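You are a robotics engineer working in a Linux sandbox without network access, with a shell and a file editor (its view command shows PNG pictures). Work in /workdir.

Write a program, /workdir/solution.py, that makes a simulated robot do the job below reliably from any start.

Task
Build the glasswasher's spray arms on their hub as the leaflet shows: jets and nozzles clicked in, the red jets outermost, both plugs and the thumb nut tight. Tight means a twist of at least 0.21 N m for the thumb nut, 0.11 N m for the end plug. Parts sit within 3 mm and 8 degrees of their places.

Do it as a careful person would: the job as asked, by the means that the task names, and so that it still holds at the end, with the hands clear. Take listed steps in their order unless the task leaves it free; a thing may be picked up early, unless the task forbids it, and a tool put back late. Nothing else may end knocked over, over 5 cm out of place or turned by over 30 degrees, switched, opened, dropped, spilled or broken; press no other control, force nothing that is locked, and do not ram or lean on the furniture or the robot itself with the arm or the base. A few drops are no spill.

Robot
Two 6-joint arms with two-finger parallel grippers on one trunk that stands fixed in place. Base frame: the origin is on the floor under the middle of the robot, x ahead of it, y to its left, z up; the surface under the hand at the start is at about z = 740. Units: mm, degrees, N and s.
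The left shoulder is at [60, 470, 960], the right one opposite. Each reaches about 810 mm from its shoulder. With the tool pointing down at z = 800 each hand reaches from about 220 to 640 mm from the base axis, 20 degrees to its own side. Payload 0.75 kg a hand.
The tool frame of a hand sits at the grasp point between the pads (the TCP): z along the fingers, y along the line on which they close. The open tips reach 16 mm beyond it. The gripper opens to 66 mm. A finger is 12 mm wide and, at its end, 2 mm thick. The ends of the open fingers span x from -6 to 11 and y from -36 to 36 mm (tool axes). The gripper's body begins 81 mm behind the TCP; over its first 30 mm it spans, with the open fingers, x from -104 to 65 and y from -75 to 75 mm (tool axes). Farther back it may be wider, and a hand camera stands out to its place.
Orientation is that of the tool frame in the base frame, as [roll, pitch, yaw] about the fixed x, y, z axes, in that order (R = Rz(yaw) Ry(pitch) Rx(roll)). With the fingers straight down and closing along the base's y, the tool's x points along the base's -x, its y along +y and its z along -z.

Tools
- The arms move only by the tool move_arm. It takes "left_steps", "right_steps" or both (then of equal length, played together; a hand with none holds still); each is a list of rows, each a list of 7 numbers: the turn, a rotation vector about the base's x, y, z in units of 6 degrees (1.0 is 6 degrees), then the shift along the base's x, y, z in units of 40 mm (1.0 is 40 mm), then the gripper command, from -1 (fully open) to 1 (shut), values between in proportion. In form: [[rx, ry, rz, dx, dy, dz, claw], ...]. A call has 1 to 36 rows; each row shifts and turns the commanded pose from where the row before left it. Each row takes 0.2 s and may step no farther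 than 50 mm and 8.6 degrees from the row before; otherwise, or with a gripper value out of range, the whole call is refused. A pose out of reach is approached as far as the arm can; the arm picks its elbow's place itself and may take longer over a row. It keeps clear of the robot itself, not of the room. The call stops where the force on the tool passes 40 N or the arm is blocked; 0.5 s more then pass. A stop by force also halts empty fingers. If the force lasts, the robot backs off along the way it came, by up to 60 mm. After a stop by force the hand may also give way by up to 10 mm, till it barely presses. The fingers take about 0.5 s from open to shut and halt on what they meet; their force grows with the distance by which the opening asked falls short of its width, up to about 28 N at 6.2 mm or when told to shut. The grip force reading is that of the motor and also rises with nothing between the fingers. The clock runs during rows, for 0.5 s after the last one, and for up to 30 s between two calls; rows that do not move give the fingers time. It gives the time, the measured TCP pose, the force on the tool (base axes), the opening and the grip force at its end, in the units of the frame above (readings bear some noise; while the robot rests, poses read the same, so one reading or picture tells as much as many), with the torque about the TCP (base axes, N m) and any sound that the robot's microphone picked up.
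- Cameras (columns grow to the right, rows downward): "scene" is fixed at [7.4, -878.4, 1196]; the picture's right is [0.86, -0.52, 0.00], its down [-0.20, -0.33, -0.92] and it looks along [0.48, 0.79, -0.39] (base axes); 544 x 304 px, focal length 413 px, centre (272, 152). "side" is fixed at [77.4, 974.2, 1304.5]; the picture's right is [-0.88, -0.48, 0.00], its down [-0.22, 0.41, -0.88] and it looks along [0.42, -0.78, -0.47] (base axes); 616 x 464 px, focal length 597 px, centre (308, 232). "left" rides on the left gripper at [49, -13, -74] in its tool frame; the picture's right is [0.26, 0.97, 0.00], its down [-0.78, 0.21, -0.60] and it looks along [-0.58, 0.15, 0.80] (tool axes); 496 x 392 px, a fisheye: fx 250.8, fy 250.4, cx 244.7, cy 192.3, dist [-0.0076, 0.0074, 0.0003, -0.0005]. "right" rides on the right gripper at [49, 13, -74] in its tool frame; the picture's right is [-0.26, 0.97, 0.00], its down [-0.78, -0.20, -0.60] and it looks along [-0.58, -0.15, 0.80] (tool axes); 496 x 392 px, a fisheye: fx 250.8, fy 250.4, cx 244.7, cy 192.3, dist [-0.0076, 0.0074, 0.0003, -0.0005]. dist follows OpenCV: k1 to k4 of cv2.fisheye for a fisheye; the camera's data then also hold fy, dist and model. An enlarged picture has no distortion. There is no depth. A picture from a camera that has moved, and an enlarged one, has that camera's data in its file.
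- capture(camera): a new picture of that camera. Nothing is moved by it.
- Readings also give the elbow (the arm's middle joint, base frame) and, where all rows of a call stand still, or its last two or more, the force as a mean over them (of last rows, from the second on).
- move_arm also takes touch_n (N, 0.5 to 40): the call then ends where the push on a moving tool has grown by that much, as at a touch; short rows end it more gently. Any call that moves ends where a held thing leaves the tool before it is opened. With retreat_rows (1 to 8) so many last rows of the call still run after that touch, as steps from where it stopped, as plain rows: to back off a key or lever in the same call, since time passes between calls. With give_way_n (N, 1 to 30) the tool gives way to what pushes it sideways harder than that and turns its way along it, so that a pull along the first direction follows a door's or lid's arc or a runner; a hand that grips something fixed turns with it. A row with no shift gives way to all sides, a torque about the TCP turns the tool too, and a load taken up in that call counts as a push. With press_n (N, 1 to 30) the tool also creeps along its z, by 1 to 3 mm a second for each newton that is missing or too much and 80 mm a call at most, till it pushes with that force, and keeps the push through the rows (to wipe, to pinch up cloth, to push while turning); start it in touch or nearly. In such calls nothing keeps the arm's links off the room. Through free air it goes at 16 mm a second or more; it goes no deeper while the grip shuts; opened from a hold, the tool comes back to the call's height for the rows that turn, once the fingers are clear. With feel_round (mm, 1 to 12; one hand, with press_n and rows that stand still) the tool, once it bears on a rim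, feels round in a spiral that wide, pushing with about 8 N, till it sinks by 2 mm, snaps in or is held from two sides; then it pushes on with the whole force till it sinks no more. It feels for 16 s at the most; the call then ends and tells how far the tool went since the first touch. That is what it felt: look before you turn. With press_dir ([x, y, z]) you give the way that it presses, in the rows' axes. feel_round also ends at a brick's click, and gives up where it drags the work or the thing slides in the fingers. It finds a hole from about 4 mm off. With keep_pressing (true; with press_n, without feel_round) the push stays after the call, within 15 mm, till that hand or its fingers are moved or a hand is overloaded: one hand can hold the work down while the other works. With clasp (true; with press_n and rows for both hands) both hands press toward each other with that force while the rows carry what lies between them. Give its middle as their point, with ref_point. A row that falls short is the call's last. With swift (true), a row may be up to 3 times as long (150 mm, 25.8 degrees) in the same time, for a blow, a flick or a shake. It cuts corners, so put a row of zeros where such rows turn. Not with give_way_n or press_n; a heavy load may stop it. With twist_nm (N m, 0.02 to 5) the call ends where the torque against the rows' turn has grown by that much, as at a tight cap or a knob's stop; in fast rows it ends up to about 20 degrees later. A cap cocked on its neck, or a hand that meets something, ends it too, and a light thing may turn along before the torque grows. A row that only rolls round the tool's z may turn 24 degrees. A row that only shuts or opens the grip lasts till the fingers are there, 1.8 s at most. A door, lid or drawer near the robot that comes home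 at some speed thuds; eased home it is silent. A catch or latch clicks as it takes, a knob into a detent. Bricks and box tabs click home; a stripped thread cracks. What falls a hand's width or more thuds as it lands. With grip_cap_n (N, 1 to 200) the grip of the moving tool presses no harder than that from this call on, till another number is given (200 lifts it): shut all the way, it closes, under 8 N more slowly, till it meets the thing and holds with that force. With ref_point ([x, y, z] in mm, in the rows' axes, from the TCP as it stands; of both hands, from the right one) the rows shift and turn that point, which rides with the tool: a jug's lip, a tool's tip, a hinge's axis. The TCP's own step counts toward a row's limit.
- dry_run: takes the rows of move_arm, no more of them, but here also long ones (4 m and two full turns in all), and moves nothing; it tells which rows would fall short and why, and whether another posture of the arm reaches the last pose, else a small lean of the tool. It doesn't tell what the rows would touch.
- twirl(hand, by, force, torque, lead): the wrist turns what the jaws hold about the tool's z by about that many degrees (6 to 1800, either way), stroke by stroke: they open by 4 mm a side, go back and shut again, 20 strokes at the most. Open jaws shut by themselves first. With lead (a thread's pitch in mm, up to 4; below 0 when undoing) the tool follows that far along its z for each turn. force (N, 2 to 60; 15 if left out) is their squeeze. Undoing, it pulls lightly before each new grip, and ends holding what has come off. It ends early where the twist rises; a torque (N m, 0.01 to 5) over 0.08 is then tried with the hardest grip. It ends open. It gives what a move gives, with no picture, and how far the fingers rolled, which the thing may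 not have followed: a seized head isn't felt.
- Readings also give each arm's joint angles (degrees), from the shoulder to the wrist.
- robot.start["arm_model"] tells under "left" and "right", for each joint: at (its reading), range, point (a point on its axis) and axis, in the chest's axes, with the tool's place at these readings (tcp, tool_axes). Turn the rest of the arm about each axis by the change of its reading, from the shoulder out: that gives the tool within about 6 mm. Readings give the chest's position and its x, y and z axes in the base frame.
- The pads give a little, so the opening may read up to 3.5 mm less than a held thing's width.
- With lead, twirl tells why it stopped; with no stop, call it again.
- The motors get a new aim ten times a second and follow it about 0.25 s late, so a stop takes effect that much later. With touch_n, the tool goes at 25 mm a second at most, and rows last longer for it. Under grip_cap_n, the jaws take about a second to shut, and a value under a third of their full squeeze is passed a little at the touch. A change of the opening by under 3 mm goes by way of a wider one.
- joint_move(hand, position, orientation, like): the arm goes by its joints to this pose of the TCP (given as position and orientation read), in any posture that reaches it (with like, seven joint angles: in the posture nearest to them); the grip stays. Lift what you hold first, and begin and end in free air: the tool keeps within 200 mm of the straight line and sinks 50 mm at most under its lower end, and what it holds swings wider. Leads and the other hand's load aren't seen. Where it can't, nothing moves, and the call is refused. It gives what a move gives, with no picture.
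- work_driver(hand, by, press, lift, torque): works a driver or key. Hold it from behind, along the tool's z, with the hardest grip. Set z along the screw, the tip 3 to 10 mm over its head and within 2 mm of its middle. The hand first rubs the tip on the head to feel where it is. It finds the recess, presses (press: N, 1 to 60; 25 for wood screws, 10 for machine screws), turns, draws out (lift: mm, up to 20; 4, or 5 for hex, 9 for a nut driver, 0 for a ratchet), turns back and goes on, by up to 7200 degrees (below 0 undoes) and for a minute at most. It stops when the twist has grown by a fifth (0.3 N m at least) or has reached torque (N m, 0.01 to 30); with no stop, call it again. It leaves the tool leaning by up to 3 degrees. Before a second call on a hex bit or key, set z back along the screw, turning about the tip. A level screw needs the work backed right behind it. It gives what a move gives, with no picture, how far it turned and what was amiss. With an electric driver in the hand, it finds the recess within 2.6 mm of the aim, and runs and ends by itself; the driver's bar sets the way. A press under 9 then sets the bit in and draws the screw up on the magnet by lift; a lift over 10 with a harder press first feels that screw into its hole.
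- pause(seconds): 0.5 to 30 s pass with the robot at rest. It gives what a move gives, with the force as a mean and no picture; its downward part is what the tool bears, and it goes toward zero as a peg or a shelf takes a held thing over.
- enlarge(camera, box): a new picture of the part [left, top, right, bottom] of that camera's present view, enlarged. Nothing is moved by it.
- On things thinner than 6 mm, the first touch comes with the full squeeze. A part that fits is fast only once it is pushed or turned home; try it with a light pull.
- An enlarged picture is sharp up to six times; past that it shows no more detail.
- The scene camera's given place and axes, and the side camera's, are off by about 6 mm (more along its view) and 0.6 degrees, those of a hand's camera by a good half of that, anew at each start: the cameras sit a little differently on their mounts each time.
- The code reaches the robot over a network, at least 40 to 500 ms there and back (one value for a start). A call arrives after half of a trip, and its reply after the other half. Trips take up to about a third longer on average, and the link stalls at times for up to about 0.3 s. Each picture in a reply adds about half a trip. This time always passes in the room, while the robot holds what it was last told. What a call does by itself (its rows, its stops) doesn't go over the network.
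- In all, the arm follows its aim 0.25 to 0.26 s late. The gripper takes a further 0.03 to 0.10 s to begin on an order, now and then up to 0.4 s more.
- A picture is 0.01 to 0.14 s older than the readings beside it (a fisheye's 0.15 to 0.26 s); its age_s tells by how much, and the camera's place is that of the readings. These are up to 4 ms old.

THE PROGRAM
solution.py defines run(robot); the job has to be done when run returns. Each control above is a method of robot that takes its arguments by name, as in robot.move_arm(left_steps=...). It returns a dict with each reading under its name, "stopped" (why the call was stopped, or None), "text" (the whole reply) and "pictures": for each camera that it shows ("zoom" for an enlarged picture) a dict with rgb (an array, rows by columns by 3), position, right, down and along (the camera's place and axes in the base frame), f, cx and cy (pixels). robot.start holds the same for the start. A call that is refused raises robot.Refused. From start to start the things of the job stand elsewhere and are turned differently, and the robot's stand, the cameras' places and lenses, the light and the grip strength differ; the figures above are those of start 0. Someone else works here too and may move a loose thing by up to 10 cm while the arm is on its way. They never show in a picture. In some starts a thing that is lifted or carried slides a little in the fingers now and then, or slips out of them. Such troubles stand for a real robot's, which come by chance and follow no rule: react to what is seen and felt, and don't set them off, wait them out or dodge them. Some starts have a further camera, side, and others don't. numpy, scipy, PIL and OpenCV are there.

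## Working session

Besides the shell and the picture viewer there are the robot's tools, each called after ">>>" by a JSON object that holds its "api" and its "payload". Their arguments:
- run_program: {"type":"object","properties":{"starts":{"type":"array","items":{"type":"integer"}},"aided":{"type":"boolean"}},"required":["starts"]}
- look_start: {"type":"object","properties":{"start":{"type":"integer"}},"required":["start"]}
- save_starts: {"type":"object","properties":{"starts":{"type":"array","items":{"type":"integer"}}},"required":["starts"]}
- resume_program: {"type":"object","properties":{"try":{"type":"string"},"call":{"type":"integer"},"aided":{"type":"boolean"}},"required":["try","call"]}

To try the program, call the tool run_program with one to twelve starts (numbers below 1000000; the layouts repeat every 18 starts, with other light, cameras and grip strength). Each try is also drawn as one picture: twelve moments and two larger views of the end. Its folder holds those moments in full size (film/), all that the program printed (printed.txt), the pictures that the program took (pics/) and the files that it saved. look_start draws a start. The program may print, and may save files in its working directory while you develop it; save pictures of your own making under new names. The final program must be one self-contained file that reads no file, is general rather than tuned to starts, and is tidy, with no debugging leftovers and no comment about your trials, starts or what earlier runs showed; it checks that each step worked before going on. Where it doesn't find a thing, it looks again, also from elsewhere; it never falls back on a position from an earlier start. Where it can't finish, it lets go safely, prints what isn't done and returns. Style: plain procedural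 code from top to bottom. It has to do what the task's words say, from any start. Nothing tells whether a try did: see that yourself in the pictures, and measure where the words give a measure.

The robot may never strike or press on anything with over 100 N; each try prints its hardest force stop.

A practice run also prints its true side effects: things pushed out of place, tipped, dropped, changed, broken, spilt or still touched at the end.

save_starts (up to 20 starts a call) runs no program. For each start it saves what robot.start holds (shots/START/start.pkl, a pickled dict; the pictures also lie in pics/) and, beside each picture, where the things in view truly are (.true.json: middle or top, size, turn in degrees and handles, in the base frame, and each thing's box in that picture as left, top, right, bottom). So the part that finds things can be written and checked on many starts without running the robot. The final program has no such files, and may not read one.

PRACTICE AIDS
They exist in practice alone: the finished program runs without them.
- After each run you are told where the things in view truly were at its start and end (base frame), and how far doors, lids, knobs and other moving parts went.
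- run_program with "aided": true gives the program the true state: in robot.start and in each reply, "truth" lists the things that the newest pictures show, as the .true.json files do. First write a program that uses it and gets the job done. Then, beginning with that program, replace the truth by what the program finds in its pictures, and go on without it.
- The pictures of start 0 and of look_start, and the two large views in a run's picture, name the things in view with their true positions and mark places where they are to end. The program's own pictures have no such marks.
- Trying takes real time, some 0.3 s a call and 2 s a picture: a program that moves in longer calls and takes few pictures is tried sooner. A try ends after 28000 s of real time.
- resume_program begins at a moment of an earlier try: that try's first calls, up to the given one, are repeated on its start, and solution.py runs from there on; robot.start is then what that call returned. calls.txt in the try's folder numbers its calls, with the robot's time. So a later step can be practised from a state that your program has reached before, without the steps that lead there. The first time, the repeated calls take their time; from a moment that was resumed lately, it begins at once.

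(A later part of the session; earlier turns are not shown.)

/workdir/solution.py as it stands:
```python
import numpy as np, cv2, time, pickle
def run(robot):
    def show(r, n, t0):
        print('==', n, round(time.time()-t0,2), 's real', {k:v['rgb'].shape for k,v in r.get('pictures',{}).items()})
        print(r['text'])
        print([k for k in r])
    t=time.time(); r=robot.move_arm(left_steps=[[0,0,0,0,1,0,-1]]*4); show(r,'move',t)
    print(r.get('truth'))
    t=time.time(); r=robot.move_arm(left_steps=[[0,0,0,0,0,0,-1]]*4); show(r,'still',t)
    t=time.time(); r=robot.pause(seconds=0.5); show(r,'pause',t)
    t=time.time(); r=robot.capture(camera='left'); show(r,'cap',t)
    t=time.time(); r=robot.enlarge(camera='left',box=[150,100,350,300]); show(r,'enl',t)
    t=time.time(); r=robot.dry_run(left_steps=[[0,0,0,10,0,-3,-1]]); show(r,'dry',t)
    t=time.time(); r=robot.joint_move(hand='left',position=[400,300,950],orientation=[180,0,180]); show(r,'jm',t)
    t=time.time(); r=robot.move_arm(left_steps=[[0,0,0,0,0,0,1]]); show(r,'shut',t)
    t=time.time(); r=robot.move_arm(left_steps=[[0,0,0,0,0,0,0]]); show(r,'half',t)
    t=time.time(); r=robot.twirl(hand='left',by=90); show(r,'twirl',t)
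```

```bash
cd /workdir; d=$(ls -d runs/* | tail -1); cut -c1-400 $d/printed.txt | grep -v "^right_\|^chest"; cat $d/calls.txt; ls $d/pics
```

```text
== move 1.0 s real {}
time: 1.4
left_position: [274.9, 246.1, 1064.0]
left_orientation: [179.0, -0.9, 179.9]
left_force: [2.5, -1.5, 1.4]
left_moment: [-0.03, 0.01, 0.05]
left_opening: 66.0
left_gripper_force: 0.0
left_joint angles: [46.2, -8.4, 0.0, 98.7, 0.0, 91.0, 46.0]
left_elbow: [70.1, 459.1, 1265.1]
left joints allow a turn about the tool's z of: [220.0, -130.0]
['stopped', 'text', 'time', 'left_position', 'left_orientation', 'left_force', 'left_moment', 'left_opening', 'left_gripper_force', 'left_joint angles', 'left_elbow', 'right_position', 'right_orientation', 'right_force', 'right_moment', 'right_opening', 'right_gripper_force', 'right_joint angles', 'right_elbow', "left joints allow a turn about the tool's z of", 'chest position', 'chest axes', 'tru
[{'name': 'spray arm hub', 'centre': [501.0, 114.0, 816.0], 'size': [200.0, 140.0, 152.0], 'yaw': 77.0, 'tilt': 0, 'foot_top_z': [740.0, 892.0]}, {'name': 'scrap screen', 'centre': [551.0, -278.0, 757.0], 'size': [117.0, 117.0, 26.0], 'yaw': -90.0, 'tilt': 0, 'foot_top_z': [744.0, 770.0]}, {'name': 'bearing ring', 'centre': [695.0, 560.0, 746.0], 'size': [40.0, 40.0, 12.0], 'yaw': -22.0, 'tilt': 0
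== still 0.86 s real {}
time: 2.8
left_position: [274.3, 246.8, 1063.7]
left_orientation: [179.0, -1.0, 179.8]
left_force: [2.8, -2.9, 2.5]
left_mean force: [2.17, -3.0, 1.81]
left_moment: [0.02, 0.04, 0.04]
left_opening: 66.0
left_gripper_force: 0.1
left_joint angles: [46.1, -8.5, 0.0, 99.0, 0.0, 91.0, 45.9]
left_elbow: [70.2, 460.1, 1266.1]
left joints allow a turn about the tool's z of: [220.0, -130.0]
['stopped', 'text', 'time', 'left_position', 'left_orientation', 'left_force', 'left_mean force', 'left_moment', 'left_opening', 'left_gripper_force', 'left_joint angles', 'left_elbow', 'right_position', 'right_orientation', 'right_force', 'right_mean force', 'right_moment', 'right_opening', 'right_gripper_force', 'right_joint angles', 'right_elbow', "left joints allow a turn about the tool's z of
== pause 0.59 s real {}
time: 3.9
left_position: [274.3, 246.9, 1063.6]
left_orientation: [179.0, -1.0, 179.8]
left_force: [2.4, -2.8, 1.9]
left_mean force: [1.94, -3.05, 1.69]
left_moment: [0.07, 0.03, 0.03]
left_opening: 66.0
left_gripper_force: 0.1
left_joint angles: [46.1, -8.6, 0.0, 99.0, 0.0, 91.0, 45.9]
left_elbow: [70.2, 460.1, 1266.1]
['stopped', 'text', 'time', 'left_position', 'left_orientation', 'left_force', 'left_mean force', 'left_moment', 'left_opening', 'left_gripper_force', 'left_joint angles', 'left_elbow', 'right_position', 'right_orientation', 'right_force', 'right_mean force', 'right_moment', 'right_opening', 'right_gripper_force', 'right_joint angles', 'right_elbow', 'chest position', 'chest axes', 'truth', 'pictu
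== cap 1.05 s real {'left': (392, 496, 3)}
taken
['stopped', 'text', 'taken', 'truth', 'pictures']
== enl 0.72 s real {'zoom': (496, 496, 3)}
2.18 times; it has an f, cx and cy of its own
['stopped', 'text', '2.18 times; it has an f, cx and cy of its own', 'truth', 'pictures']
== dry 0.19 s real {}
left hand would fall short: row 1 (row 1: the arm is stretched; short by 98.0 mm and 0.0 degrees; no clear posture reaches the last pose from here)
['stopped', 'text', 'left hand would fall short', 'truth', 'pictures']
== jm 0.75 s real {}
time: 5.4
left_position: [398.8, 299.6, 948.1]
left_orientation: [179.6, -0.5, -179.9]
left_force: [1.2, -1.2, 0.8]
left_moment: [0.0, 0.03, 0.05]
left_opening: 66.0
left_gripper_force: 0.0
left_joint angles: [26.8, 7.7, 0.0, 102.1, -0.1, 70.9, 26.8]
left_elbow: [149.0, 425.1, 1249.1]
['stopped', 'text', 'time', 'left_position', 'left_orientation', 'left_force', 'left_moment', 'left_opening', 'left_gripper_force', 'left_joint angles', 'left_elbow', 'right_position', 'right_orientation', 'right_force', 'right_moment', 'right_opening', 'right_gripper_force', 'right_joint angles', 'right_elbow', 'chest position', 'chest axes', 'truth', 'pictures']
== shut 1.18 s real {}
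time: 7.0
left_position: [399.0, 299.4, 947.4]
left_orientation: [179.6, -0.5, 180.0]
left_force: [0.6, -1.1, 0.6]
left_mean force: [0.14, -0.39, 1.07]
left_moment: [-0.03, -0.01, -0.01]
left_opening: 0.0
left_gripper_force: 21.9
left_joint angles: [26.8, 7.8, 0.0, 102.1, -0.1, 70.7, 26.8]
left_elbow: [149.0, 425.1, 1249.1]
left joints allow a turn about the tool's z of: [200.0, -140.0]
['stopped', 'text', 'time', 'left_position', 'left_orientation', 'left_force', 'left_mean force', 'left_moment', 'left_opening', 'left_gripper_force', 'left_joint angles', 'left_elbow', 'right_position', 'right_orientation', 'right_force', 'right_mean force', 'right_moment', 'right_opening', 'right_gripper_force', 'right_joint angles', 'right_elbow', "left joints allow a turn about the tool's z of
== half 0.61 s real {}
time: 8.0
left_position: [398.9, 299.5, 947.2]
left_orientation: [179.6, -0.5, 180.0]
left_force: [0.3, 0.3, 1.6]
left_mean force: [0.21, -0.28, 1.09]
left_moment: [0.02, 0.02, 0.05]
left_opening: 33.0
left_gripper_force: 0.1
left_joint angles: [26.8, 7.8, 0.0, 102.1, -0.1, 70.7, 26.8]
left_elbow: [149.0, 425.1, 1249.1]
left joints allow a turn about the tool's z of: [200.0, -140.0]
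['stopped', 'text', 'time', 'left_position', 'left_orientation', 'left_force', 'left_mean force', 'left_moment', 'left_opening', 'left_gripper_force', 'left_joint angles', 'left_elbow', 'right_position', 'right_orientation', 'right_force', 'right_mean force', 'right_moment', 'right_opening', 'right_gripper_force', 'right_joint angles', 'right_elbow', "left joints allow a turn about the tool's z of
== twirl 2.43 s real {}
time: 11.3
left_position: [398.7, 299.7, 946.5]
left_orientation: [179.6, -0.6, 180.0]
left_force: [0.0, -0.5, 0.7]
left_mean force: [0.03, -0.25, 1.03]
left_moment: [-0.01, -0.01, 0.04]
left_opening: 0.3
left_gripper_force: 0.1
left_joint angles: [26.8, 7.8, 0.0, 102.2, -0.1, 70.7, 26.7]
left_elbow: [149.0, 425.1, 1249.1]
fingers rolled: 0.0
strokes: 0
stopped: the jaws are shut, and hold nothing
['stopped', 'text', 'time', 'left_position', 'left_orientation', 'left_force', 'left_mean force', 'left_moment', 'left_opening', 'left_gripper_force', 'left_joint angles', 'left_elbow', 'right_position', 'right_orientation', 'right_force', 'right_mean force', 'right_moment', 'right_opening', 'right_gripper_force', 'right_joint angles', 'right_elbow', 'chest position', 'chest axes', 'fingers rolled
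1 1.4 s move_arm
2 2.8 s move_arm
3 3.9 s pause
4 4.0 s capture
5 4.1 s enlarge
6 4.2 s dry_run
7 5.4 s joint_move
8 7.0 s move_arm
9 8.0 s move_arm
10 11.3 s twirl
000_left.json
000_left.png
000_right.json
000_right.png
000_scene.json
000_scene.png
000_side.json
000_side.png
004_left.json
004_left.png
005_zoom.json
005_zoom.png
```

```bash
cd /workdir; cat > dev/err0.py <<'E'
import pickle, numpy as np, json, cv2
from scipy.optimize import least_squares
from scipy.spatial.transform import Rotation as Ro
np.set_printoptions(precision=1,suppress=True,linewidth=200)
def proj(p,Rc,pos,X):
    Y=(X-pos)@Rc
    r=np.hypot(Y[:,0],Y[:,1]); th=np.arctan2(r,Y[:,2]); k=p['dist']
    td=th*(1+k[0]*th**2+k[1]*th**4+k[2]*th**6+k[3]*th**8)
    return np.c_[p['cx']+p['f']*td*Y[:,0]/r, p['cy']+p['fy']*td*Y[:,1]/r]
for i in range(18):
    s=pickle.load(open(f'shots/{i}/start.pkl','rb'))
    for c in ['left','right']:
        p=s['pictures'][c]
        T=[t for t in json.load(open(f'shots/{i}/pics/000_{c}.true.json'))['things'] if 'box' in t and t['size'][0]<45 and t['size'][1]<45]
        if len(T)<4: print(i,c,'few'); continue
        X=np.array([t['centre'] for t in T]); U=np.array([[(t['box'][0]+t['box'][2])/2,(t['box'][1]+t['box'][3])/2] for t in T])
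        Rc=np.c_[p['right'],p['down'],p['along']]
        f=lambda x:np.r_[(proj(p,Ro.from_rotvec(x[:3],degrees=True).as_matrix()@Rc,p['position']+x[3:],X)-U).ravel(), x[3:]/20]
        r=least_squares(f,np.zeros(6),loss='soft_l1')
        Rd=Ro.from_rotvec(r.x[:3],degrees=True).as_matrix()
        tcp=p['position']+r.x[3:]+Rd@(np.array(s[c+'_position'])-p['position'])
        print(i,c,len(T),'rot',r.x[:3],'cam',r.x[3:],'tcp',tcp-s[c+'_position'],'res',np.round(np.median(abs(r.fun)),2))
E
python3 dev/err0.py
```

```text
0 left 8 rot [-0.4  2.4 -2.5] cam [1.5 5.6 8.9] tcp [-1.1  2.9  6.9] res 0.19
0 right 8 rot [1.  2.  1.5] cam [-1.8 -5.  -4.3] tcp [-4.1 -2.5 -6.1] res 0.22
1 left 8 rot [ 0.7 -3.5  0.8] cam [-1.6 -8.8 -3.2] tcp [ 2.6 -7.2  0. ] res 0.26
1 right 11 rot [-0.3  0.2 -0.4] cam [-6.2 -4.3  2.9] tcp [-6.6 -5.   2.8] res 0.21
2 left 7 rot [-2.   0.7 -4.5] cam [ 0.8 -2.5  0.5] tcp [ 0.8 -8.8 -0.4] res 0.54
2 right 11 rot [1.2 0.9 1.9] cam [-0.5 -8.7 -1.8] tcp [-1.4 -5.6 -2.8] res 0.22
3 left 8 rot [ 0.4 -0.1 -2.2] cam [ 3.4  1.8 -0.1] tcp [4.  0.6 0.1] res 0.29
3 right 8 rot [-4.1 -0.4  0. ] cam [-5.7  2.2  1.5] tcp [-5.2 -2.9  2.9] res 0.21
4 left 9 rot [ 3.4 -5.1 -3.8] cam [ -2.1   4.4 -10.3] tcp [ 5.1  5.3 -4.9] res 0.37
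4 right 11 rot [-0.2  0.3 -4.3] cam [-3.4  2.3 -6.7] tcp [-5.1 -1.4 -6.9] res 0.25
5 left 6 rot [-0.9 -0.5  3. ] cam [-6.2 -2.5 -0.1] tcp [-6.3 -1.2  0.1] res 0.13
5 right 10 rot [ 3.5  2.5 -1.6] cam [-4.9 -3.9  8.7] tcp [-8.5 -0.5  5.9] res 0.35
6 left 8 rot [ 0.4  1.9 -1.5] cam [ 5.9 14.3  3. ] tcp [ 3.7 13.6  1.5] res 0.23
6 right 9 rot [-2.6 -2.8  3.1] cam [  1.4  -0.7 -11.5] tcp [ 5.8 -1.2 -8.3] res 0.31
7 left 8 rot [-1.2  0.7 -2. ] cam [ 1.1  7.9 -0.6] tcp [ 0.7  4.7 -1.4] res 0.27
7 right 12 rot [ 3.2 -0.3  0.7] cam [-3.8 -1.8 -0.2] tcp [-3.3  3.  -0.5] res 0.3
8 left 7 rot [-0.3 -0.1  3.4] cam [ 0.9 -6.8 -1.1] tcp [ 0.1 -4.4 -1.1] res 0.3
8 right 11 rot [ 3.7 -1.4 -1.6] cam [ -9.9   4.1 -10. ] tcp [-8.4  7.5 -9.6] res 0.23
9 left 6 rot [ 0.9 -1.3 -0.2] cam [-7.1  0.9 -5.1] tcp [-5.3  1.9 -3.8] res 0.22
9 right 10 rot [ 1.7 -1.5  1. ] cam [-10.7   6.4  -5.5] tcp [-8.5  9.4 -4.6] res 0.27
10 left 8 rot [ 0.1 -0.5 -0.9] cam [-4.2  1.6  2.5] tcp [-3.4  0.9  2.9] res 0.17
10 right 12 rot [-1.   2.4 -1.2] cam [ 9.9 -5.1 -1.8] tcp [ 6.5 -7.5 -3.5] res 0.25
11 left 10 rot [-3.3  1.6  0.2] cam [-0.6  0.7  5. ] tcp [-2.7 -3.4  3. ] res 0.42
11 right 8 rot [-5.8 -1.6  5. ] cam [ 0.4 -1.4 -4.6] tcp [ 3.9 -4.5 -1.6] res 0.23
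12 left 8 rot [-2.6 -1.8  2.9] cam [-11.4  -7.2  -2.3] tcp [-9.7 -8.  -1.3] res 0.22
12 right 9 rot [-2.1 -3.2  0.6] cam [-4.5 -4.8 -9.1] tcp [-0.2 -6.8 -5.8] res 0.22
13 left 5 rot [ 4.4 -3.1  2.5] cam [  0.6  -7.1 -11.1] tcp [ 3.8  0.6 -7.1] res 0.04
13 right 11 rot [-0.3  2.4 -0.2] cam [-1.7 -1.7  6.2] tcp [-4.8 -2.3  4.4] res 0.31
14 left 6 rot [-3.3  2.4  4. ] cam [-2.7 -0.5  8.4] tcp [-6.8 -1.7  5.7] res 0.42
14 right 11 rot [-2.6 -0.4 -0.6] cam [-0.8  0.6  1.6] tcp [-0.4 -3.3  2.6] res 0.3
15 left 8 rot [-0.4 -0.1 -1.6] cam [-5.6  1.9  1.5] tcp [-5.  -0.   1.5] res 0.23
15 right 11 rot [ 4.2  2.2 -0. ] cam [  0.4 -17.3  -2.8] tcp [ -2.5 -11.7  -5.4] res 0.26
16 left few
16 right 10 rot [-2.6 -2.6 -0.2] cam [ 0.1  7.8 -5.3] tcp [ 3.4  4.4 -2.4] res 0.32
17 left 7 rot [0.8 0.5 2.2] cam [-0.5 -1.3  5.7] tcp [-1.7  1.6  5.5] res 0.31
17 right 9 rot [2.1 2.5 2.7] cam [-0.7 -8.5 -1.9] tcp [-3.5 -3.6 -4.3] res 0.38
```

```bash
cd /workdir; cat > dev/lib0.py <<'E'
import numpy as np, cv2, time, pickle
from scipy.spatial.transform import Rotation as Ro
np.set_printoptions(precision=1,suppress=True,linewidth=200)
R0=np.diag([-1.,1,-1])
def rv(v): return Ro.from_rotvec(np.asarray(v,float),degrees=True).as_matrix()
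def torv(R): return Ro.from_matrix(R).as_rotvec(degrees=True)
def tool(yaw,tilt=0): return rv([0,0,yaw])@rv([0,-tilt,0])@R0
class G: pass
g=G()
def init(robot):
    g.r=robot; g.last=robot.start; g.claw={'left':-1,'right':-1}; g.log=[]; g.cmd={h:pose(h) for h in ('left','right')}
def pose(h,r=None):
    r=r or g.last
    return np.array(r[h+'_position']), Ro.from_euler('xyz',r[h+'_orientation'],degrees=True).as_matrix()
def call(name,**k):
    r=getattr(g.r,name)(**k)
    if 'left_position' in r: g.last=r
    return r
def step(h,d=(0,0,0),w=(0,0,0),n=None,claw=None,still=0,**k):
    if claw is not None: g.claw[h]=claw
    d=np.array(d,float);w=np.array(w,float)
    n=n or int(max(1,np.ceil(np.linalg.norm(d)/35),np.ceil(np.linalg.norm(w)/8)))
    rows=[[*(w/n/6),*(d/n/40),g.claw[h]]]*n+[[0,0,0,0,0,0,g.claw[h]]]*still
    p,R=g.cmd[h]; g.cmd[h]=(p+d,rv(w)@R)
    for i in range(0,len(rows),36):
        r=call('move_arm',**{h+'_steps':[[float(x) for x in row] for row in rows[i:i+36]]},**k)
        if r['stopped']: print('STOPPED',r['stopped']); g.cmd[h]=pose(h); break
    return r
def goto(h,p,R=None,**k):
    p0,Rc=g.cmd[h]
    return step(h,np.array(p)-p0,torv(R@Rc.T) if R is not None else (0,0,0),**k)
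def st(h,tag=''):
    r=g.last;p,R=pose(h)
    print(tag,'t',r['time'],'p',p,'err',p-g.cmd[h][0],torv(R@g.cmd[h][1].T),'F',r[h+'_force'],'M',r[h+'_moment'],'op',r[h+'_opening'],r[h+'_gripper_force'],'q',r[h+'_joint angles'],r['stopped'] or '',r.get('sound',''))
def rec(r,name):
    e={k:v for k,v in g.last.items() if k not in('pictures','truth')}
    p=list(r['pictures'].values())[0]
    g.log.append(dict(name=name,read=e,pic=p,truth=r.get('truth')))
    return p
def cap(c,name=''): return rec(g.r.capture(camera=c),name)
def zoom(c,box,name=''): return rec(g.r.enlarge(camera=c,box=[float(b) for b in box]),name)
def save(): pickle.dump(dict(log=g.log,start={k:v for k,v in g.r.start.items()}),open('log.pkl','wb'))
E
cat > dev/e1.py <<'E'
def run(robot):
    init(robot)
    h='left'
    goto(h,[400,300,900],tool(0)); st(h,'go')
    step(h,still=3); st(h,'still')
    for ax in range(3):
        for sgn in (1,-1):
            for i in range(6):
                d=np.zeros(3); d[ax]=sgn*1.0
                step(h,d); st(h,f'ax{ax} {sgn}')
    for i in range(4): step(h,w=[0,0,1]); st(h,'rz')
    for i in range(4): step(h,w=[1,0,0]); st(h,'rx')
    for i in range(4): step(h,w=[0,1,0]); st(h,'ry')
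    goto(h,[400,470,900],tool(0)); st(h,'go')
    p=g.cmd[h][0]
    for z in (760,830,900,960):
      for x in (640,650,660,670):
        r=robot.dry_run(left_steps=[[0,0,0,(x-p[0])/40,0,(z-p[2])/40,-1]]); print(x,z,r['text'])
    for x in (250,220,190,160):
        r=robot.dry_run(left_steps=[[0,0,0,(x-p[0])/40,0,(780-p[2])/40,-1]]); print(x,z,r['text'])
    goto(h,[645,470,850],tool(0)); st(h,'far')
    step(h,still=3); st(h,'still')
    for ax in range(3):
        for sgn in (-1,1):
            for i in range(4):
                d=np.zeros(3); d[ax]=sgn*1.5
                step(h,d); st(h,f'ax{ax} {sgn}')
E
cat dev/lib0.py dev/e1.py > solution.py
```

```text
(no output)
```

>>> {"api": "run_program", "payload": {"starts": [0]}}

```text
start 0: the program ran to its end; ended at 69 s after 97 calls; force stops 0; side effects: none; picture: runs/005_start0/film.png
truly, at the start (base frame, mm): spray arm hub middle [501.0, 114.0, 816.0], turned 77.0 degrees; scrap screen middle [551.0, -278.0, 757.0], turned -90.0 degrees; bearing ring middle [695.0, 560.0, 746.0], turned -22.0 degrees; wash arm middle [509.0, 306.0, 759.0], turned -1.0 degrees; spacer sleeve middle [344.0, 477.0, 761.0], turned -119.0 degrees; rinse arm middle [511.0, 381.0, 756.0], turned -91.0 degrees; thrust washer middle [339.0, 149.0, 744.0], turned 96.0 degrees; thumb nut middle [268.0, -390.0, 750.0], turned 133.0 degrees; wash jet middle [581.0, -59.0, 751.0], turned 150.0 degrees; wash jet middle [322.0, -77.0, 751.0], turned -138.0 degrees; wash jet middle [276.0, 37.0, 751.0], turned 13.0 degrees; wash jet middle [321.0, 4.0, 751.0], turned 120.0 degrees; drive jet middle [481.0, -471.0, 751.0], turned -5.0 degrees; drive jet middle [599.0, -106.0, 751.0], turned -171.0 degrees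; end plug middle [414.0, -117.0, 756.0], turned 150.0 degrees; end plug middle [522.0, -437.0, 756.0], turned 15.0 degrees
truly, at the end (base frame, mm): spray arm hub middle [501.0, 114.0, 816.0], turned 77.0 degrees; scrap screen middle [551.0, -278.0, 757.0], turned -90.0 degrees; bearing ring middle [695.0, 560.0, 746.0], turned -22.0 degrees; wash arm middle [509.0, 306.0, 759.0], turned -1.0 degrees; spacer sleeve middle [344.0, 477.0, 761.0], turned -119.0 degrees; rinse arm middle [511.0, 381.0, 756.0], turned -91.0 degrees; thrust washer middle [339.0, 149.0, 744.0], turned 96.0 degrees; thumb nut middle [268.0, -390.0, 750.0], turned 133.0 degrees; wash jet middle [581.0, -59.0, 751.0], turned 150.0 degrees; wash jet middle [322.0, -77.0, 751.0], turned -138.0 degrees; wash jet middle [276.0, 37.0, 751.0], turned 13.0 degrees; wash jet middle [321.0, 4.0, 751.0], turned 120.0 degrees; drive jet middle [481.0, -471.0, 751.0], turned -5.0 degrees; drive jet middle [599.0, -106.0, 751.0], turned -171.0 degrees; end plug middle [414.0, -117.0, 756.0], turned 150.0 degrees; end plug middle [522.0, -437.0, 756.0], turned 15.0 degrees
 F [-4.1, -0.3, 0.5] M [0.01, 0.0, -0.02] op 66.0 0.1 q [-0.4, 56.9, 0.0, 38.1, 1.2, 85.8, -0.6]  
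ax1 -1 t 58.2 p [639.9 469.3 847.8] err [-5.1  3.8 -2.2] [-1.2  0.8  0. ] F [-7.3, 0.7, 0.9] M [-0.01, 0.0, -0.09] op 66.0 0.1 q [-0.3, 57.0, 0.0, 38.1, 1.2, 85.8, -0.4]  
ax1 -1 t 59.0 p [640.6 467.5 847.9] err [-4.4  3.5 -2.1] [-1.2  0.7  0. ] F [-2.1, -0.1, -0.5] M [-0.03, 0.07, -0.08] op 66.0 0.2 q [-0.2, 57.0, 0.0, 38.0, 1.2, 85.7, -0.2]  
ax1 1 t 59.8 p [640.7 467.5 847.8] err [-4.3  2.  -2.2] [-1.2  0.6  0. ] F [-2.0, -0.6, 0.7] M [0.05, 0.01, -0.02] op 66.0 0.1 q [-0.2, 57.0, 0.0, 38.0, 1.2, 85.7, -0.2]  
ax1 1 t 60.6 p [640.4 467.4 847.8] err [-4.6  0.4 -2.2] [-1.2  0.7  0. ] F [-5.2, -0.8, 0.3] M [0.03, -0.02, 0.0] op 66.0 0.2 q [-0.2, 57.0, 0.0, 38.0, 1.2, 85.7, -0.2]  
ax1 1 t 61.4 p [640.  467.7 847.7] err [-5.  -0.8 -2.3] [-1.2  0.8  0. ] F [-8.6, -0.8, 0.2] M [-0.01, -0.01, -0.01] op 66.0 0.1 q [-0.2, 57.0, 0.0, 38.0, 1.2, 85.9, -0.2]  
ax1 1 t 62.2 p [640.1 467.7 847.7] err [-4.9 -2.3 -2.3] [-1.2  0.8  0. ] F [-3.8, 0.5, 0.3] M [0.01, 0.06, 0.05] op 66.0 0.0 q [-0.2, 57.0, 0.0, 37.9, 1.2, 85.9, -0.2]  
ax2 -1 t 63.1 p [641.5 467.7 847.8] err [-3.5 -2.3 -0.7] [-1.2  0.4  0.1] F [2.8, 0.0, 1.8] M [0.02, 0.01, 0.02] op 66.0 0.0 q [-0.2, 57.1, 0.0, 37.9, 1.2, 85.5, -0.2]  
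ax2 -1 t 63.9 p [641.5 467.7 846.5] err [-3.5 -2.3 -0.5] [-1.2  0.4  0.1] F [-6.1, -0.1, 0.2] M [0.03, -0.03, 0.04] op 66.0 0.0 q [-0.2, 57.1, 0.0, 37.9, 1.2, 85.4, -0.3]  
ax2 -1 t 64.7 p [642.3 467.7 846.3] err [-2.7 -2.3  0.8] [-1.2  0.2  0.1] F [0.7, 0.1, 1.4] M [0.04, 0.03, 0.05] op 66.0 0.1 q [-0.2, 57.2, 0.0, 37.9, 1.2, 85.2, -0.3]  
ax2 -1 t 65.5 p [642.5 467.7 844.5] err [-2.5 -2.3  0.5] [-1.2  0.2  0.1] F [2.2, 0.4, 0.9] M [0.0, 0.05, 0.06] op 66.0 0.0 q [-0.2, 57.2, 0.0, 38.2, 1.2, 84.8, -0.3]  
ax2 1 t 66.2 p [641.7 468.1 844.1] err [-3.3 -1.9 -1.4] [-1.2  0.4  0.1] F [-4.6, -0.4, 0.2] M [0.0, -0.02, 0.06] op 66.0 0.1 q [-0.2, 57.2, 0.0, 38.3, 1.2, 85.0, -0.3]  
ax2 1 t 67.0 p [640.7 467.8 844.2] err [-4.3 -2.2 -2.8] [-1.2  0.7  0.1] F [-6.6, 0.3, 0.1] M [0.0, -0.02, 0.04] op 66.0 0.0 q [-0.2, 57.2, 0.0, 38.3, 1.2, 85.3, -0.3]  
ax2 1 t 67.8 p [640.2 467.9 844.7] err [-4.8 -2.1 -3.8] [-1.2  0.9  0.1] F [-5.7, -0.2, -0.6] M [0.04, -0.01, 0.05] op 66.0 0.0 q [-0.2, 57.2, 0.0, 38.1, 1.2, 85.6, -0.3]  
ax2 1 t 68.6 p [639.8 468.  844.7] err [-5.2 -2.  -5.3] [-1.2  0.9  0.1] F [-4.9, -0.7, 0.9] M [0.0, -0.03, 0.03] op 66.0 0.0 q [-0.2, 57.2, 0.0, 38.1, 1.2, 85.6, -0.3]
```

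```bash
cd /workdir; d=$(ls -d runs/* | tail -1); cut -c1-150 $d/printed.txt | sed 's/ op .*//' 
```

```text
go t 2.4 p [398.  299.5 905.9] err [-2.  -0.5  5.9] [-0.8 -0.4  0.3] F [1.0, 0.3, 1.2] M [0.02, -0.01, 0.03]
still t 3.8 p [397.8 299.4 905.5] err [-2.2 -0.6  5.5] [-0.9 -0.3  0.2] F [0.3, -0.8, 2.0] M [0.01, 0.05, 0.06]
ax0 1 t 4.6 p [397.7 299.5 905. ] err [-3.3 -0.5  5. ] [-0.8 -0.2  0.2] F [-0.3, -0.1, 1.4] M [0.0, -0.08, 0.06]
ax0 1 t 5.4 p [397.6 299.7 903.4] err [-4.4 -0.3  3.4] [-0.7 -0.   0.1] F [-1.7, -0.1, 0.6] M [0.04, -0.01, 0.04]
ax0 1 t 6.2 p [397.1 300.8 901.6] err [-5.9  0.8  1.6] [-0.6  0.3  0. ] F [-3.0, 1.0, -0.5] M [-0.01, -0.03, 0.07]
ax0 1 t 7.0 p [397.3 300.7 901.7] err [-6.7  0.7  1.7] [-0.6  0.3  0. ] F [-2.4, 1.0, -0.3] M [0.03, -0.07, 0.01]
ax0 1 t 7.8 p [398.1 300.8 901.8] err [-6.9  0.8  1.8] [-0.5  0.4  0. ] F [-3.0, 0.9, -0.7] M [-0.01, -0.04, 0.02]
ax0 1 t 8.6 p [399.5 301.7 901.6] err [-6.5  1.7  1.6] [-0.5  0.4  0.1] F [-3.4, 0.9, -0.9] M [0.01, -0.07, 0.02]
ax0 -1 t 9.4 p [399.7 301.6 901.7] err [-5.3  1.6  1.7] [-0.6  0.4  0.1] F [-3.7, 0.8, -0.3] M [0.02, -0.04, -0.01]
ax0 -1 t 10.2 p [399.8 301.6 901.8] err [-4.2  1.6  1.8] [-0.6  0.4  0.1] F [-1.3, -0.2, 0.0] M [0.04, 0.0, 0.02]
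ax0 -1 t 11.0 p [399.9 301.5 901.8] err [-3.1  1.5  1.8] [-0.6  0.4  0.1] F [0.7, -0.8, 0.7] M [0.01, 0.02, -0.01]
ax0 -1 t 11.8 p [399.9 301.5 901.8] err [-2.1  1.5  1.8] [-0.6  0.4  0.1] F [0.4, -1.2, 0.0] M [0.04, 0.04, -0.01]
ax0 -1 t 12.6 p [399.5 301.7 901.2] err [-1.5  1.7  1.2] [-0.6  0.4  0.1] F [3.2, -0.4, -0.2] M [0.05, 0.0, -0.02]
ax0 -1 t 13.4 p [398.9 301.9 900.9] err [-1.1  1.9  0.9] [-0.5  0.4  0.1] F [3.2, -1.0, 0.0] M [0.05, 0.01, 0.0]
ax1 1 t 14.2 p [398.8 301.9 900.8] err [-1.2  0.9  0.8] [-0.5  0.5  0.1] F [2.3, -0.7, -0.9] M [0.05, 0.04, 0.02]
ax1 1 t 15.0 p [397.8 302.5 900. ] err [-2.2  0.5  0. ] [-0.5  0.6  0.1] F [3.7, -0.9, -0.6] M [0.04, 0.0, 0.0]
ax1 1 t 15.8 p [397.7 302.6 899.9] err [-2.3 -0.4 -0.1] [-0.5  0.6  0.1] F [3.4, -1.7, -0.4] M [0.03, 0.03, 0.04]
ax1 1 t 16.6 p [397.3 304.  899. ] err [-2.7  0.  -1. ] [-0.4  0.7  0.1] F [3.7, -1.8, -0.2] M [0.08, 0.01, 0.04]
ax1 1 t 17.4 p [397.6 304.9 899.3] err [-2.4 -0.1 -0.7] [-0.4  0.7  0.1] F [3.2, -2.0, -0.5] M [0.05, 0.02, 0.07]
ax1 1 t 18.2 p [396.6 305.4 898.3] err [-3.4 -0.6 -1.7] [-0.4  0.7  0.1] F [3.3, -2.8, -0.3] M [0.06, 0.03, 0.03]
ax1 -1 t 19.0 p [396.5 305.4 898.5] err [-3.5  0.4 -1.5] [-0.4  0.7  0.1] F [3.0, -1.2, -0.7] M [0.04, -0.02, -0.02]
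ax1 -1 t 19.8 p [396.5 305.5 898.6] err [-3.5  1.5 -1.4] [-0.4  0.7  0.1] F [2.5, -0.9, -1.5] M [0.01, -0.04, 0.0]
ax1 -1 t 20.6 p [396.5 305.5 898.6] err [-3.5  2.5 -1.4] [-0.4  0.7  0.1] F [0.9, 0.1, 0.4] M [0.01, 0.0, -0.02]
ax1 -1 t 21.4 p [396.5 305.5 898.6] err [-3.5  3.5 -1.4] [-0.4  0.7  0.1] F [-0.1, -0.3, -1.4] M [0.01, 0.02, -0.01]
ax1 -1 t 22.2 p [396.3 305.5 898.7] err [-3.7  4.5 -1.3] [-0.4  0.7  0.1] F [0.3, 0.2, -0.8] M [-0.02, -0.08, -0.06]
ax1 -1 t 22.9 p [396.  305.  899.1] err [-4.   5.  -0.9] [-0.4  0.8  0.1] F [-0.3, -0.1, -1.8] M [-0.03, -0.03, -0.06]
ax2 1 t 23.7 p [395.5 305.2 899.2] err [-4.5  5.2 -1.8] [-0.3  0.9  0.1] F [-0.7, 0.6, -1.7] M [0.03, -0.03, -0.07]
ax2 1 t 24.5 p [395.6 305.1 899.4] err [-4.4  5.1 -2.6] [-0.3  0.9  0.1] F [0.1, -0.6, -1.6] M [0.01, -0.1, -0.04]
ax2 1 t 25.3 p [395.1 305.1 899.6] err [-4.9  5.1 -3.4] [-0.3  1.   0.1] F [-0.9, 0.9, -2.3] M [-0.01, -0.06, -0.03]
ax2 1 t 26.1 p [394.6 305.3 899.9] err [-5.4  5.3 -4.1] [-0.2  1.2  0.2] F [-0.2, 1.2, -1.5] M [-0.02, -0.04, -0.05]
ax2 1 t 26.9 p [394.2 305.4 900.2] err [-5.8  5.4 -4.8] [-0.1  1.3  0.2] F [-0.9, 0.3, -2.0] M [-0.02, -0.06, -0.07]
ax2 1 t 27.7 p [394.2 305.5 901.2] err [-5.8  5.5 -4.8] [-0.1  1.4  0.2] F [-0.8, 0.5, -2.4] M [0.0, -0.03, -0.04]
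ax2 -1 t 28.5 p [394.3 305.3 901.4] err [-5.7  5.3 -3.6] [-0.1  1.4  0.2] F [-1.4, 1.0, -1.9] M [0.03, 0.03, -0.09]
ax2 -1 t 29.3 p [395.4 304.4 901.3] err [-4.6  4.4 -2.7] [-0.3  1.   0.2] F [0.2, 0.9, -0.9] M [0.05, 0.02, -0.09]
ax2 -1 t 30.1 p [396.1 304.  901.6] err [-3.9  4.  -1.4] [-0.4  0.8  0.2] F [0.5, 0.1, -1.0] M [0.07, 0.03, -0.05]
ax2 -1 t 30.9 p [396.5 303.8 901.7] err [-3.5  3.8 -0.3] [-0.4  0.7  0.2] F [0.1, 0.6, -0.2] M [0.05, 0.05, -0.04]
ax2 -1 t 31.7 p [397.  303.4 901.4] err [-3.   3.4  0.4] [-0.5  0.6  0.2] F [0.5, 0.0, -0.8] M [0.01, 0.07, -0.02]
ax2 -1 t 32.5 p [397.5 303.1 901.4] err [-2.5  3.1  1.4] [-0.6  0.4  0.2] F [1.6, 0.2, 0.5] M [0.04, 0.03, -0.05]
rz t 33.3 p [397.2 303.2 901.4] err [-2.8  3.2  1.4] [-0.5  0.5 -0.5] F [-0.6, -0.4, 0.5] M [0.05, 0.0, -0.08]
rz t 34.1 p [397.4 303.  901.4] err [-2.6  3.   1.4] [-0.6  0.4 -0.4] F [0.7, 0.2, 0.1] M [0.0, -0.04, -0.06]
rz t 34.9 p [398.1 302.7 901.6] err [-1.9  2.7  1.6] [-0.7  0.3 -0.5] F [0.9, 0.1, 0.4] M [0.08, -0.04, -0.07]
rz t 35.7 p [397.6 302.8 901.6] err [-2.4  2.8  1.6] [-0.7  0.4 -0.4] F [1.4, -1.0, 0.4] M [0.02, 0.01, -0.09]
rx t 36.5 p [396.1 303.9 901.6] err [-3.9  3.9  1.6] [-0.7  0.4  0.2] F [-2.4, 1.4, 0.0] M [-0.06, -0.06, -0.04]
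rx t 37.3 p [395.7 304.3 901.7] err [-4.3  4.3  1.7] [-0.8  0.2 -0.2] F [-2.5, 1.9, -0.9] M [-0.07, 0.0, -0.05]
rx t 38.1 p [395.2 305.  901.8] err [-4.8  5.   1.8] [-0.6  0.6  0. ] F [-3.1, 2.1, -1.6] M [-0.06, 0.0, -0.04]
rx t 39.1 p [395.2 305.1 902.1] err [-4.8  5.1  2.1] [-0.8  0.3  0.1] F [-3.3, 2.1, -0.8] M [-0.01, -0.05, -0.09]
ry t 39.9 p [395.1 305.  902.4] err [-4.9  5.   2.4] [-0.5 -0.1  0.1] F [-2.6, 2.0, -0.3] M [-0.01, -0.03, -0.06]
ry t 40.7 p [394.1 302.6 902.3] err [-5.9  2.6  2.3] [-0.5  0.1  0.1] F [-4.3, 1.4, 0.3] M [0.0, -0.07, 0.04]
ry t 41.6 p [393.9 301.6 902. ] err [-6.1  1.6  2. ] [-0.6  0.1  0. ] F [-3.3, 1.0, -0.7] M [0.02, -0.02, 0.05]
ry t 42.4 p [393.7 301.1 901.9] err [-6.3  1.1  1.9] [-0.5  0.2  0. ] F [-3.7, 1.9, 0.3] M [0.02, -0.05, 0.04]
go t 44.0 p [398.1 468.7 900.9] err [-1.9 -1.3  0.9] [-0.8  0.8  0.2] F [4.0, 0.2, -0.2] M [0.04, 0.03, 0.03]
640 760 every row is in reach
650 760 every row is in reach
660 760 every row is in reach
670 760 left hand would fall short: row 1 (row 1: joint 2 at its end (1 is at the shoulder); short by 8.0 mm and 0.0 degrees; no clear posture reaches
640 830 every row is in reach
650 830 every row is in reach
660 830 every row is in reach
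670 830 left hand would fall short: row 1 (row 1: joint 2 at its end (1 is at the shoulder); short by 7.0 mm and 0.0 degrees; no clear posture reaches
640 900 every row is in reach
650 900 every row is in reach
660 900 left hand would fall short: row 1 (row 1: the arm is stretched; short by 10.0 mm and 0.0 degrees; no clear posture reaches the last pose from 
670 900 left hand would fall short: row 1 (row 1: the arm is stretched; short by 20.0 mm and 0.0 degrees; no clear posture reaches the last pose from 
640 960 left hand would fall short: row 1 (row 1: the arm is stretched; short by 8.0 mm and 0.0 degrees; no clear posture reaches the last pose from h
650 960 left hand would fall short: row 1 (row 1: the arm is stretched; short by 18.0 mm and 0.0 degrees; no clear posture reaches the last pose from 
660 960 left hand would fall short: row 1 (row 1: the arm is stretched; short by 27.0 mm and 0.0 degrees; no clear posture reaches the last pose from 
670 960 left hand would fall short: row 1 (row 1: the arm is stretched; short by 37.0 mm and 0.0 degrees; no clear posture reaches the last pose from 
250 960 every row is in reach
220 960 left hand would fall short: row 1 (row 1: the arm would meet the robot's body; short by 14.0 mm and 0.0 degrees; no clear posture reaches the 
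190 960 left hand would fall short: row 1 (row 1: the arm would meet the robot's body; short by 41.0 mm and 0.0 degrees; no clear posture reaches the 
160 960 left hand would fall short: row 1 (row 1: the arm would meet the robot's body; short by 66.0 mm and 0.0 degrees; no clear posture reaches the 
far t 48.0 p [637.3 470.3 845.9] err [-7.7  0.3 -4.1] [-1.2  0.9 -0.3] F [-7.7, -0.2, 0.4] M [0.0, 0.02, -0.05]
still t 49.4 p [638.4 470.3 846.7] err [-6.6  0.3 -3.3] [-1.2  0.7 -0.3] F [-8.0, -0.9, 0.0] M [0.01, -0.03, -0.03]
ax0 -1 t 50.2 p [639.  470.4 846.7] err [-4.5  0.4 -3.3] [-1.2  0.6 -0.3] F [3.0, 0.3, 2.1] M [0.01, 0.04, -0.06]
ax0 -1 t 51.0 p [638.2 470.3 844.7] err [-3.8  0.3 -5.3] [-1.2  0.7 -0.3] F [4.8, 0.3, 0.1] M [0.02, 0.03, -0.05]
ax0 -1 t 51.8 p [635.6 470.4 839. ] err [ -4.9   0.4 -11. ] [-1.2  1.3 -0.3] F [8.2, -0.6, 0.1] M [-0.02, 0.05, -0.04]
ax0 -1 t 52.6 p [633.3 470.5 836. ] err [ -5.7   0.5 -14. ] [-1.2  1.7 -0.3] F [9.3, -0.1, -0.9] M [0.03, 0.05, -0.05]
ax0 1 t 53.4 p [632.  470.4 836.2] err [ -8.5   0.4 -13.8] [-1.2  2.  -0.3] F [-3.2, -1.1, -2.0] M [-0.01, -0.03, -0.03]
ax0 1 t 54.2 p [635.2 470.5 842.8] err [-6.8  0.5 -7.2] [-1.2  1.3 -0.3] F [-7.2, 0.2, -1.5] M [0.0, -0.06, -0.02]
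ax0 1 t 55.0 p [638.4 470.4 847.8] err [-5.1  0.4 -2.2] [-1.2  0.8 -0.3] F [-8.9, -1.2, 0.8] M [0.01, -0.05, -0.05]
ax0 1 t 55.8 p [639.3 470.2 847.9] err [-5.7  0.2 -2.1] [-1.2  0.8 -0.3] F [-9.4, -0.1, -0.1] M [0.01, -0.02, -0.03]
ax1 -1 t 56.6 p [639.7 470.2 847.9] err [-5.3  1.7 -2.1] [-1.2  0.8 -0.1] F [-7.0, 1.0, -0.7] M [0.02, -0.06, -0.07]
ax1 -1 t 57.4 p [639.7 470.1 847.9] err [-5.3  3.1 -2.1] [-1.2  0.8  0. ] F [-4.1, -0.3, 0.5] M [0.01, 0.0, -0.02]
ax1 -1 t 58.2 p [639.9 469.3 847.8] err [-5.1  3.8 -2.2] [-1.2  0.8  0. ] F [-7.3, 0.7, 0.9] M [-0.01, 0.0, -0.09]
ax1 -1 t 59.0 p [640.6 467.5 847.9] err [-4.4  3.5 -2.1] [-1.2  0.7  0. ] F [-2.1, -0.1, -0.5] M [-0.03, 0.07, -0.08]
ax1 1 t 59.8 p [640.7 467.5 847.8] err [-4.3  2.  -2.2] [-1.2  0.6  0. ] F [-2.0, -0.6, 0.7] M [0.05, 0.01, -0.02]
ax1 1 t 60.6 p [640.4 467.4 847.8] err [-4.6  0.4 -2.2] [-1.2  0.7  0. ] F [-5.2, -0.8, 0.3] M [0.03, -0.02, 0.0]
ax1 1 t 61.4 p [640.  467.7 847.7] err [-5.  -0.8 -2.3] [-1.2  0.8  0. ] F [-8.6, -0.8, 0.2] M [-0.01, -0.01, -0.01]
ax1 1 t 62.2 p [640.1 467.7 847.7] err [-4.9 -2.3 -2.3] [-1.2  0.8  0. ] F [-3.8, 0.5, 0.3] M [0.01, 0.06, 0.05]
ax2 -1 t 63.1 p [641.5 467.7 847.8] err [-3.5 -2.3 -0.7] [-1.2  0.4  0.1] F [2.8, 0.0, 1.8] M [0.02, 0.01, 0.02]
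ax2 -1 t 63.9 p [641.5 467.7 846.5] err [-3.5 -2.3 -0.5] [-1.2  0.4  0.1] F [-6.1, -0.1, 0.2] M [0.03, -0.03, 0.04]
ax2 -1 t 64.7 p [642.3 467.7 846.3] err [-2.7 -2.3  0.8] [-1.2  0.2  0.1] F [0.7, 0.1, 1.4] M [0.04, 0.03, 0.05]
ax2 -1 t 65.5 p [642.5 467.7 844.5] err [-2.5 -2.3  0.5] [-1.2  0.2  0.1] F [2.2, 0.4, 0.9] M [0.0, 0.05, 0.06]
ax2 1 t 66.2 p [641.7 468.1 844.1] err [-3.3 -1.9 -1.4] [-1.2  0.4  0.1] F [-4.6, -0.4, 0.2] M [0.0, -0.02, 0.06]
ax2 1 t 67.0 p [640.7 467.8 844.2] err [-4.3 -2.2 -2.8] [-1.2  0.7  0.1] F [-6.6, 0.3, 0.1] M [0.0, -0.02, 0.04]
ax2 1 t 67.8 p [640.2 467.9 844.7] err [-4.8 -2.1 -3.8] [-1.2  0.9  0.1] F [-5.7, -0.2, -0.6] M [0.04, -0.01, 0.05]
ax2 1 t 68.6 p [639.8 468.  844.7] err [-5.2 -2.  -5.3] [-1.2  0.9  0.1] F [-4.9, -0.7, 0.9] M [0.0, -0.03, 0.03]
```

>>> {"api": "save_starts", "payload": {"starts": [18,19,20,21,22,23,24,25,26,27,28,29,30,31,32,33,34,35,9000,123457]}}

```text
shots/18: start.pkl, pics/000_scene.true.json, pics/000_right.true.json, pics/000_left.true.json, pics/000_side.true.json
shots/19: start.pkl, pics/000_scene.true.json, pics/000_right.true.json, pics/000_left.true.json, pics/000_side.true.json
shots/20: start.pkl, pics/000_scene.true.json, pics/000_right.true.json, pics/000_left.true.json, pics/000_side.true.json
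shots/21: start.pkl, pics/000_scene.true.json, pics/000_right.true.json, pics/000_left.true.json, pics/000_side.true.json
shots/22: start.pkl, pics/000_scene.true.json, pics/000_right.true.json, pics/000_left.true.json, pics/000_side.true.json
shots/23: start.pkl, pics/000_scene.true.json, pics/000_right.true.json, pics/000_left.true.json, pics/000_side.true.json
shots/24: start.pkl, pics/000_scene.true.json, pics/000_right.true.json, pics/000_left.true.json, pics/000_side.true.json
shots/25: start.pkl, pics/000_scene.true.json, pics/000_right.true.json, pics/000_left.true.json, pics/000_side.true.json
shots/26: start.pkl, pics/000_scene.true.json, pics/000_right.true.json, pics/000_left.true.json, pics/000_side.true.json
shots/27: start.pkl, pics/000_scene.true.json, pics/000_right.true.json, pics/000_left.true.json, pics/000_side.true.json
shots/28: start.pkl, pics/000_scene.true.json, pics/000_right.true.json, pics/000_left.true.json, pics/000_side.true.json
shots/29: start.pkl, pics/000_scene.true.json, pics/000_right.true.json, pics/000_left.true.json, pics/000_side.true.json
shots/30: start.pkl, pics/000_scene.true.json, pics/000_right.true.json, pics/000_left.true.json, pics/000_side.true.json
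shots/31: start.pkl, pics/000_scene.true.json, pics/000_right.true.json, pics/000_left.true.json, pics/000_side.true.json
shots/32: start.pkl, pics/000_scene.true.json, pics/000_right.true.json, pics/000_left.true.json, pics/000_side.true.json
shots/33: start.pkl, pics/000_scene.true.json, pics/000_right.true.json, pics/000_left.true.json, pics/000_side.true.json
shots/34: start.pkl, pics/000_scene.true.json, pics/000_right.true.json, pics/000_left.true.json, pics/000_side.true.json
shots/35: start.pkl, pics/000_scene.true.json, pics/000_right.true.json, pics/000_left.true.json, pics/000_side.true.json
shots/9000: start.pkl, pics/000_scene.true.json, pics/000_right.true.json, pics/000_left.true.json, pics/000_side.true.json
shots/123457: start.pkl, pics/000_scene.true.json, pics/000_right.true.json, pics/000_left.true.json, pics/000_side.true.json
```

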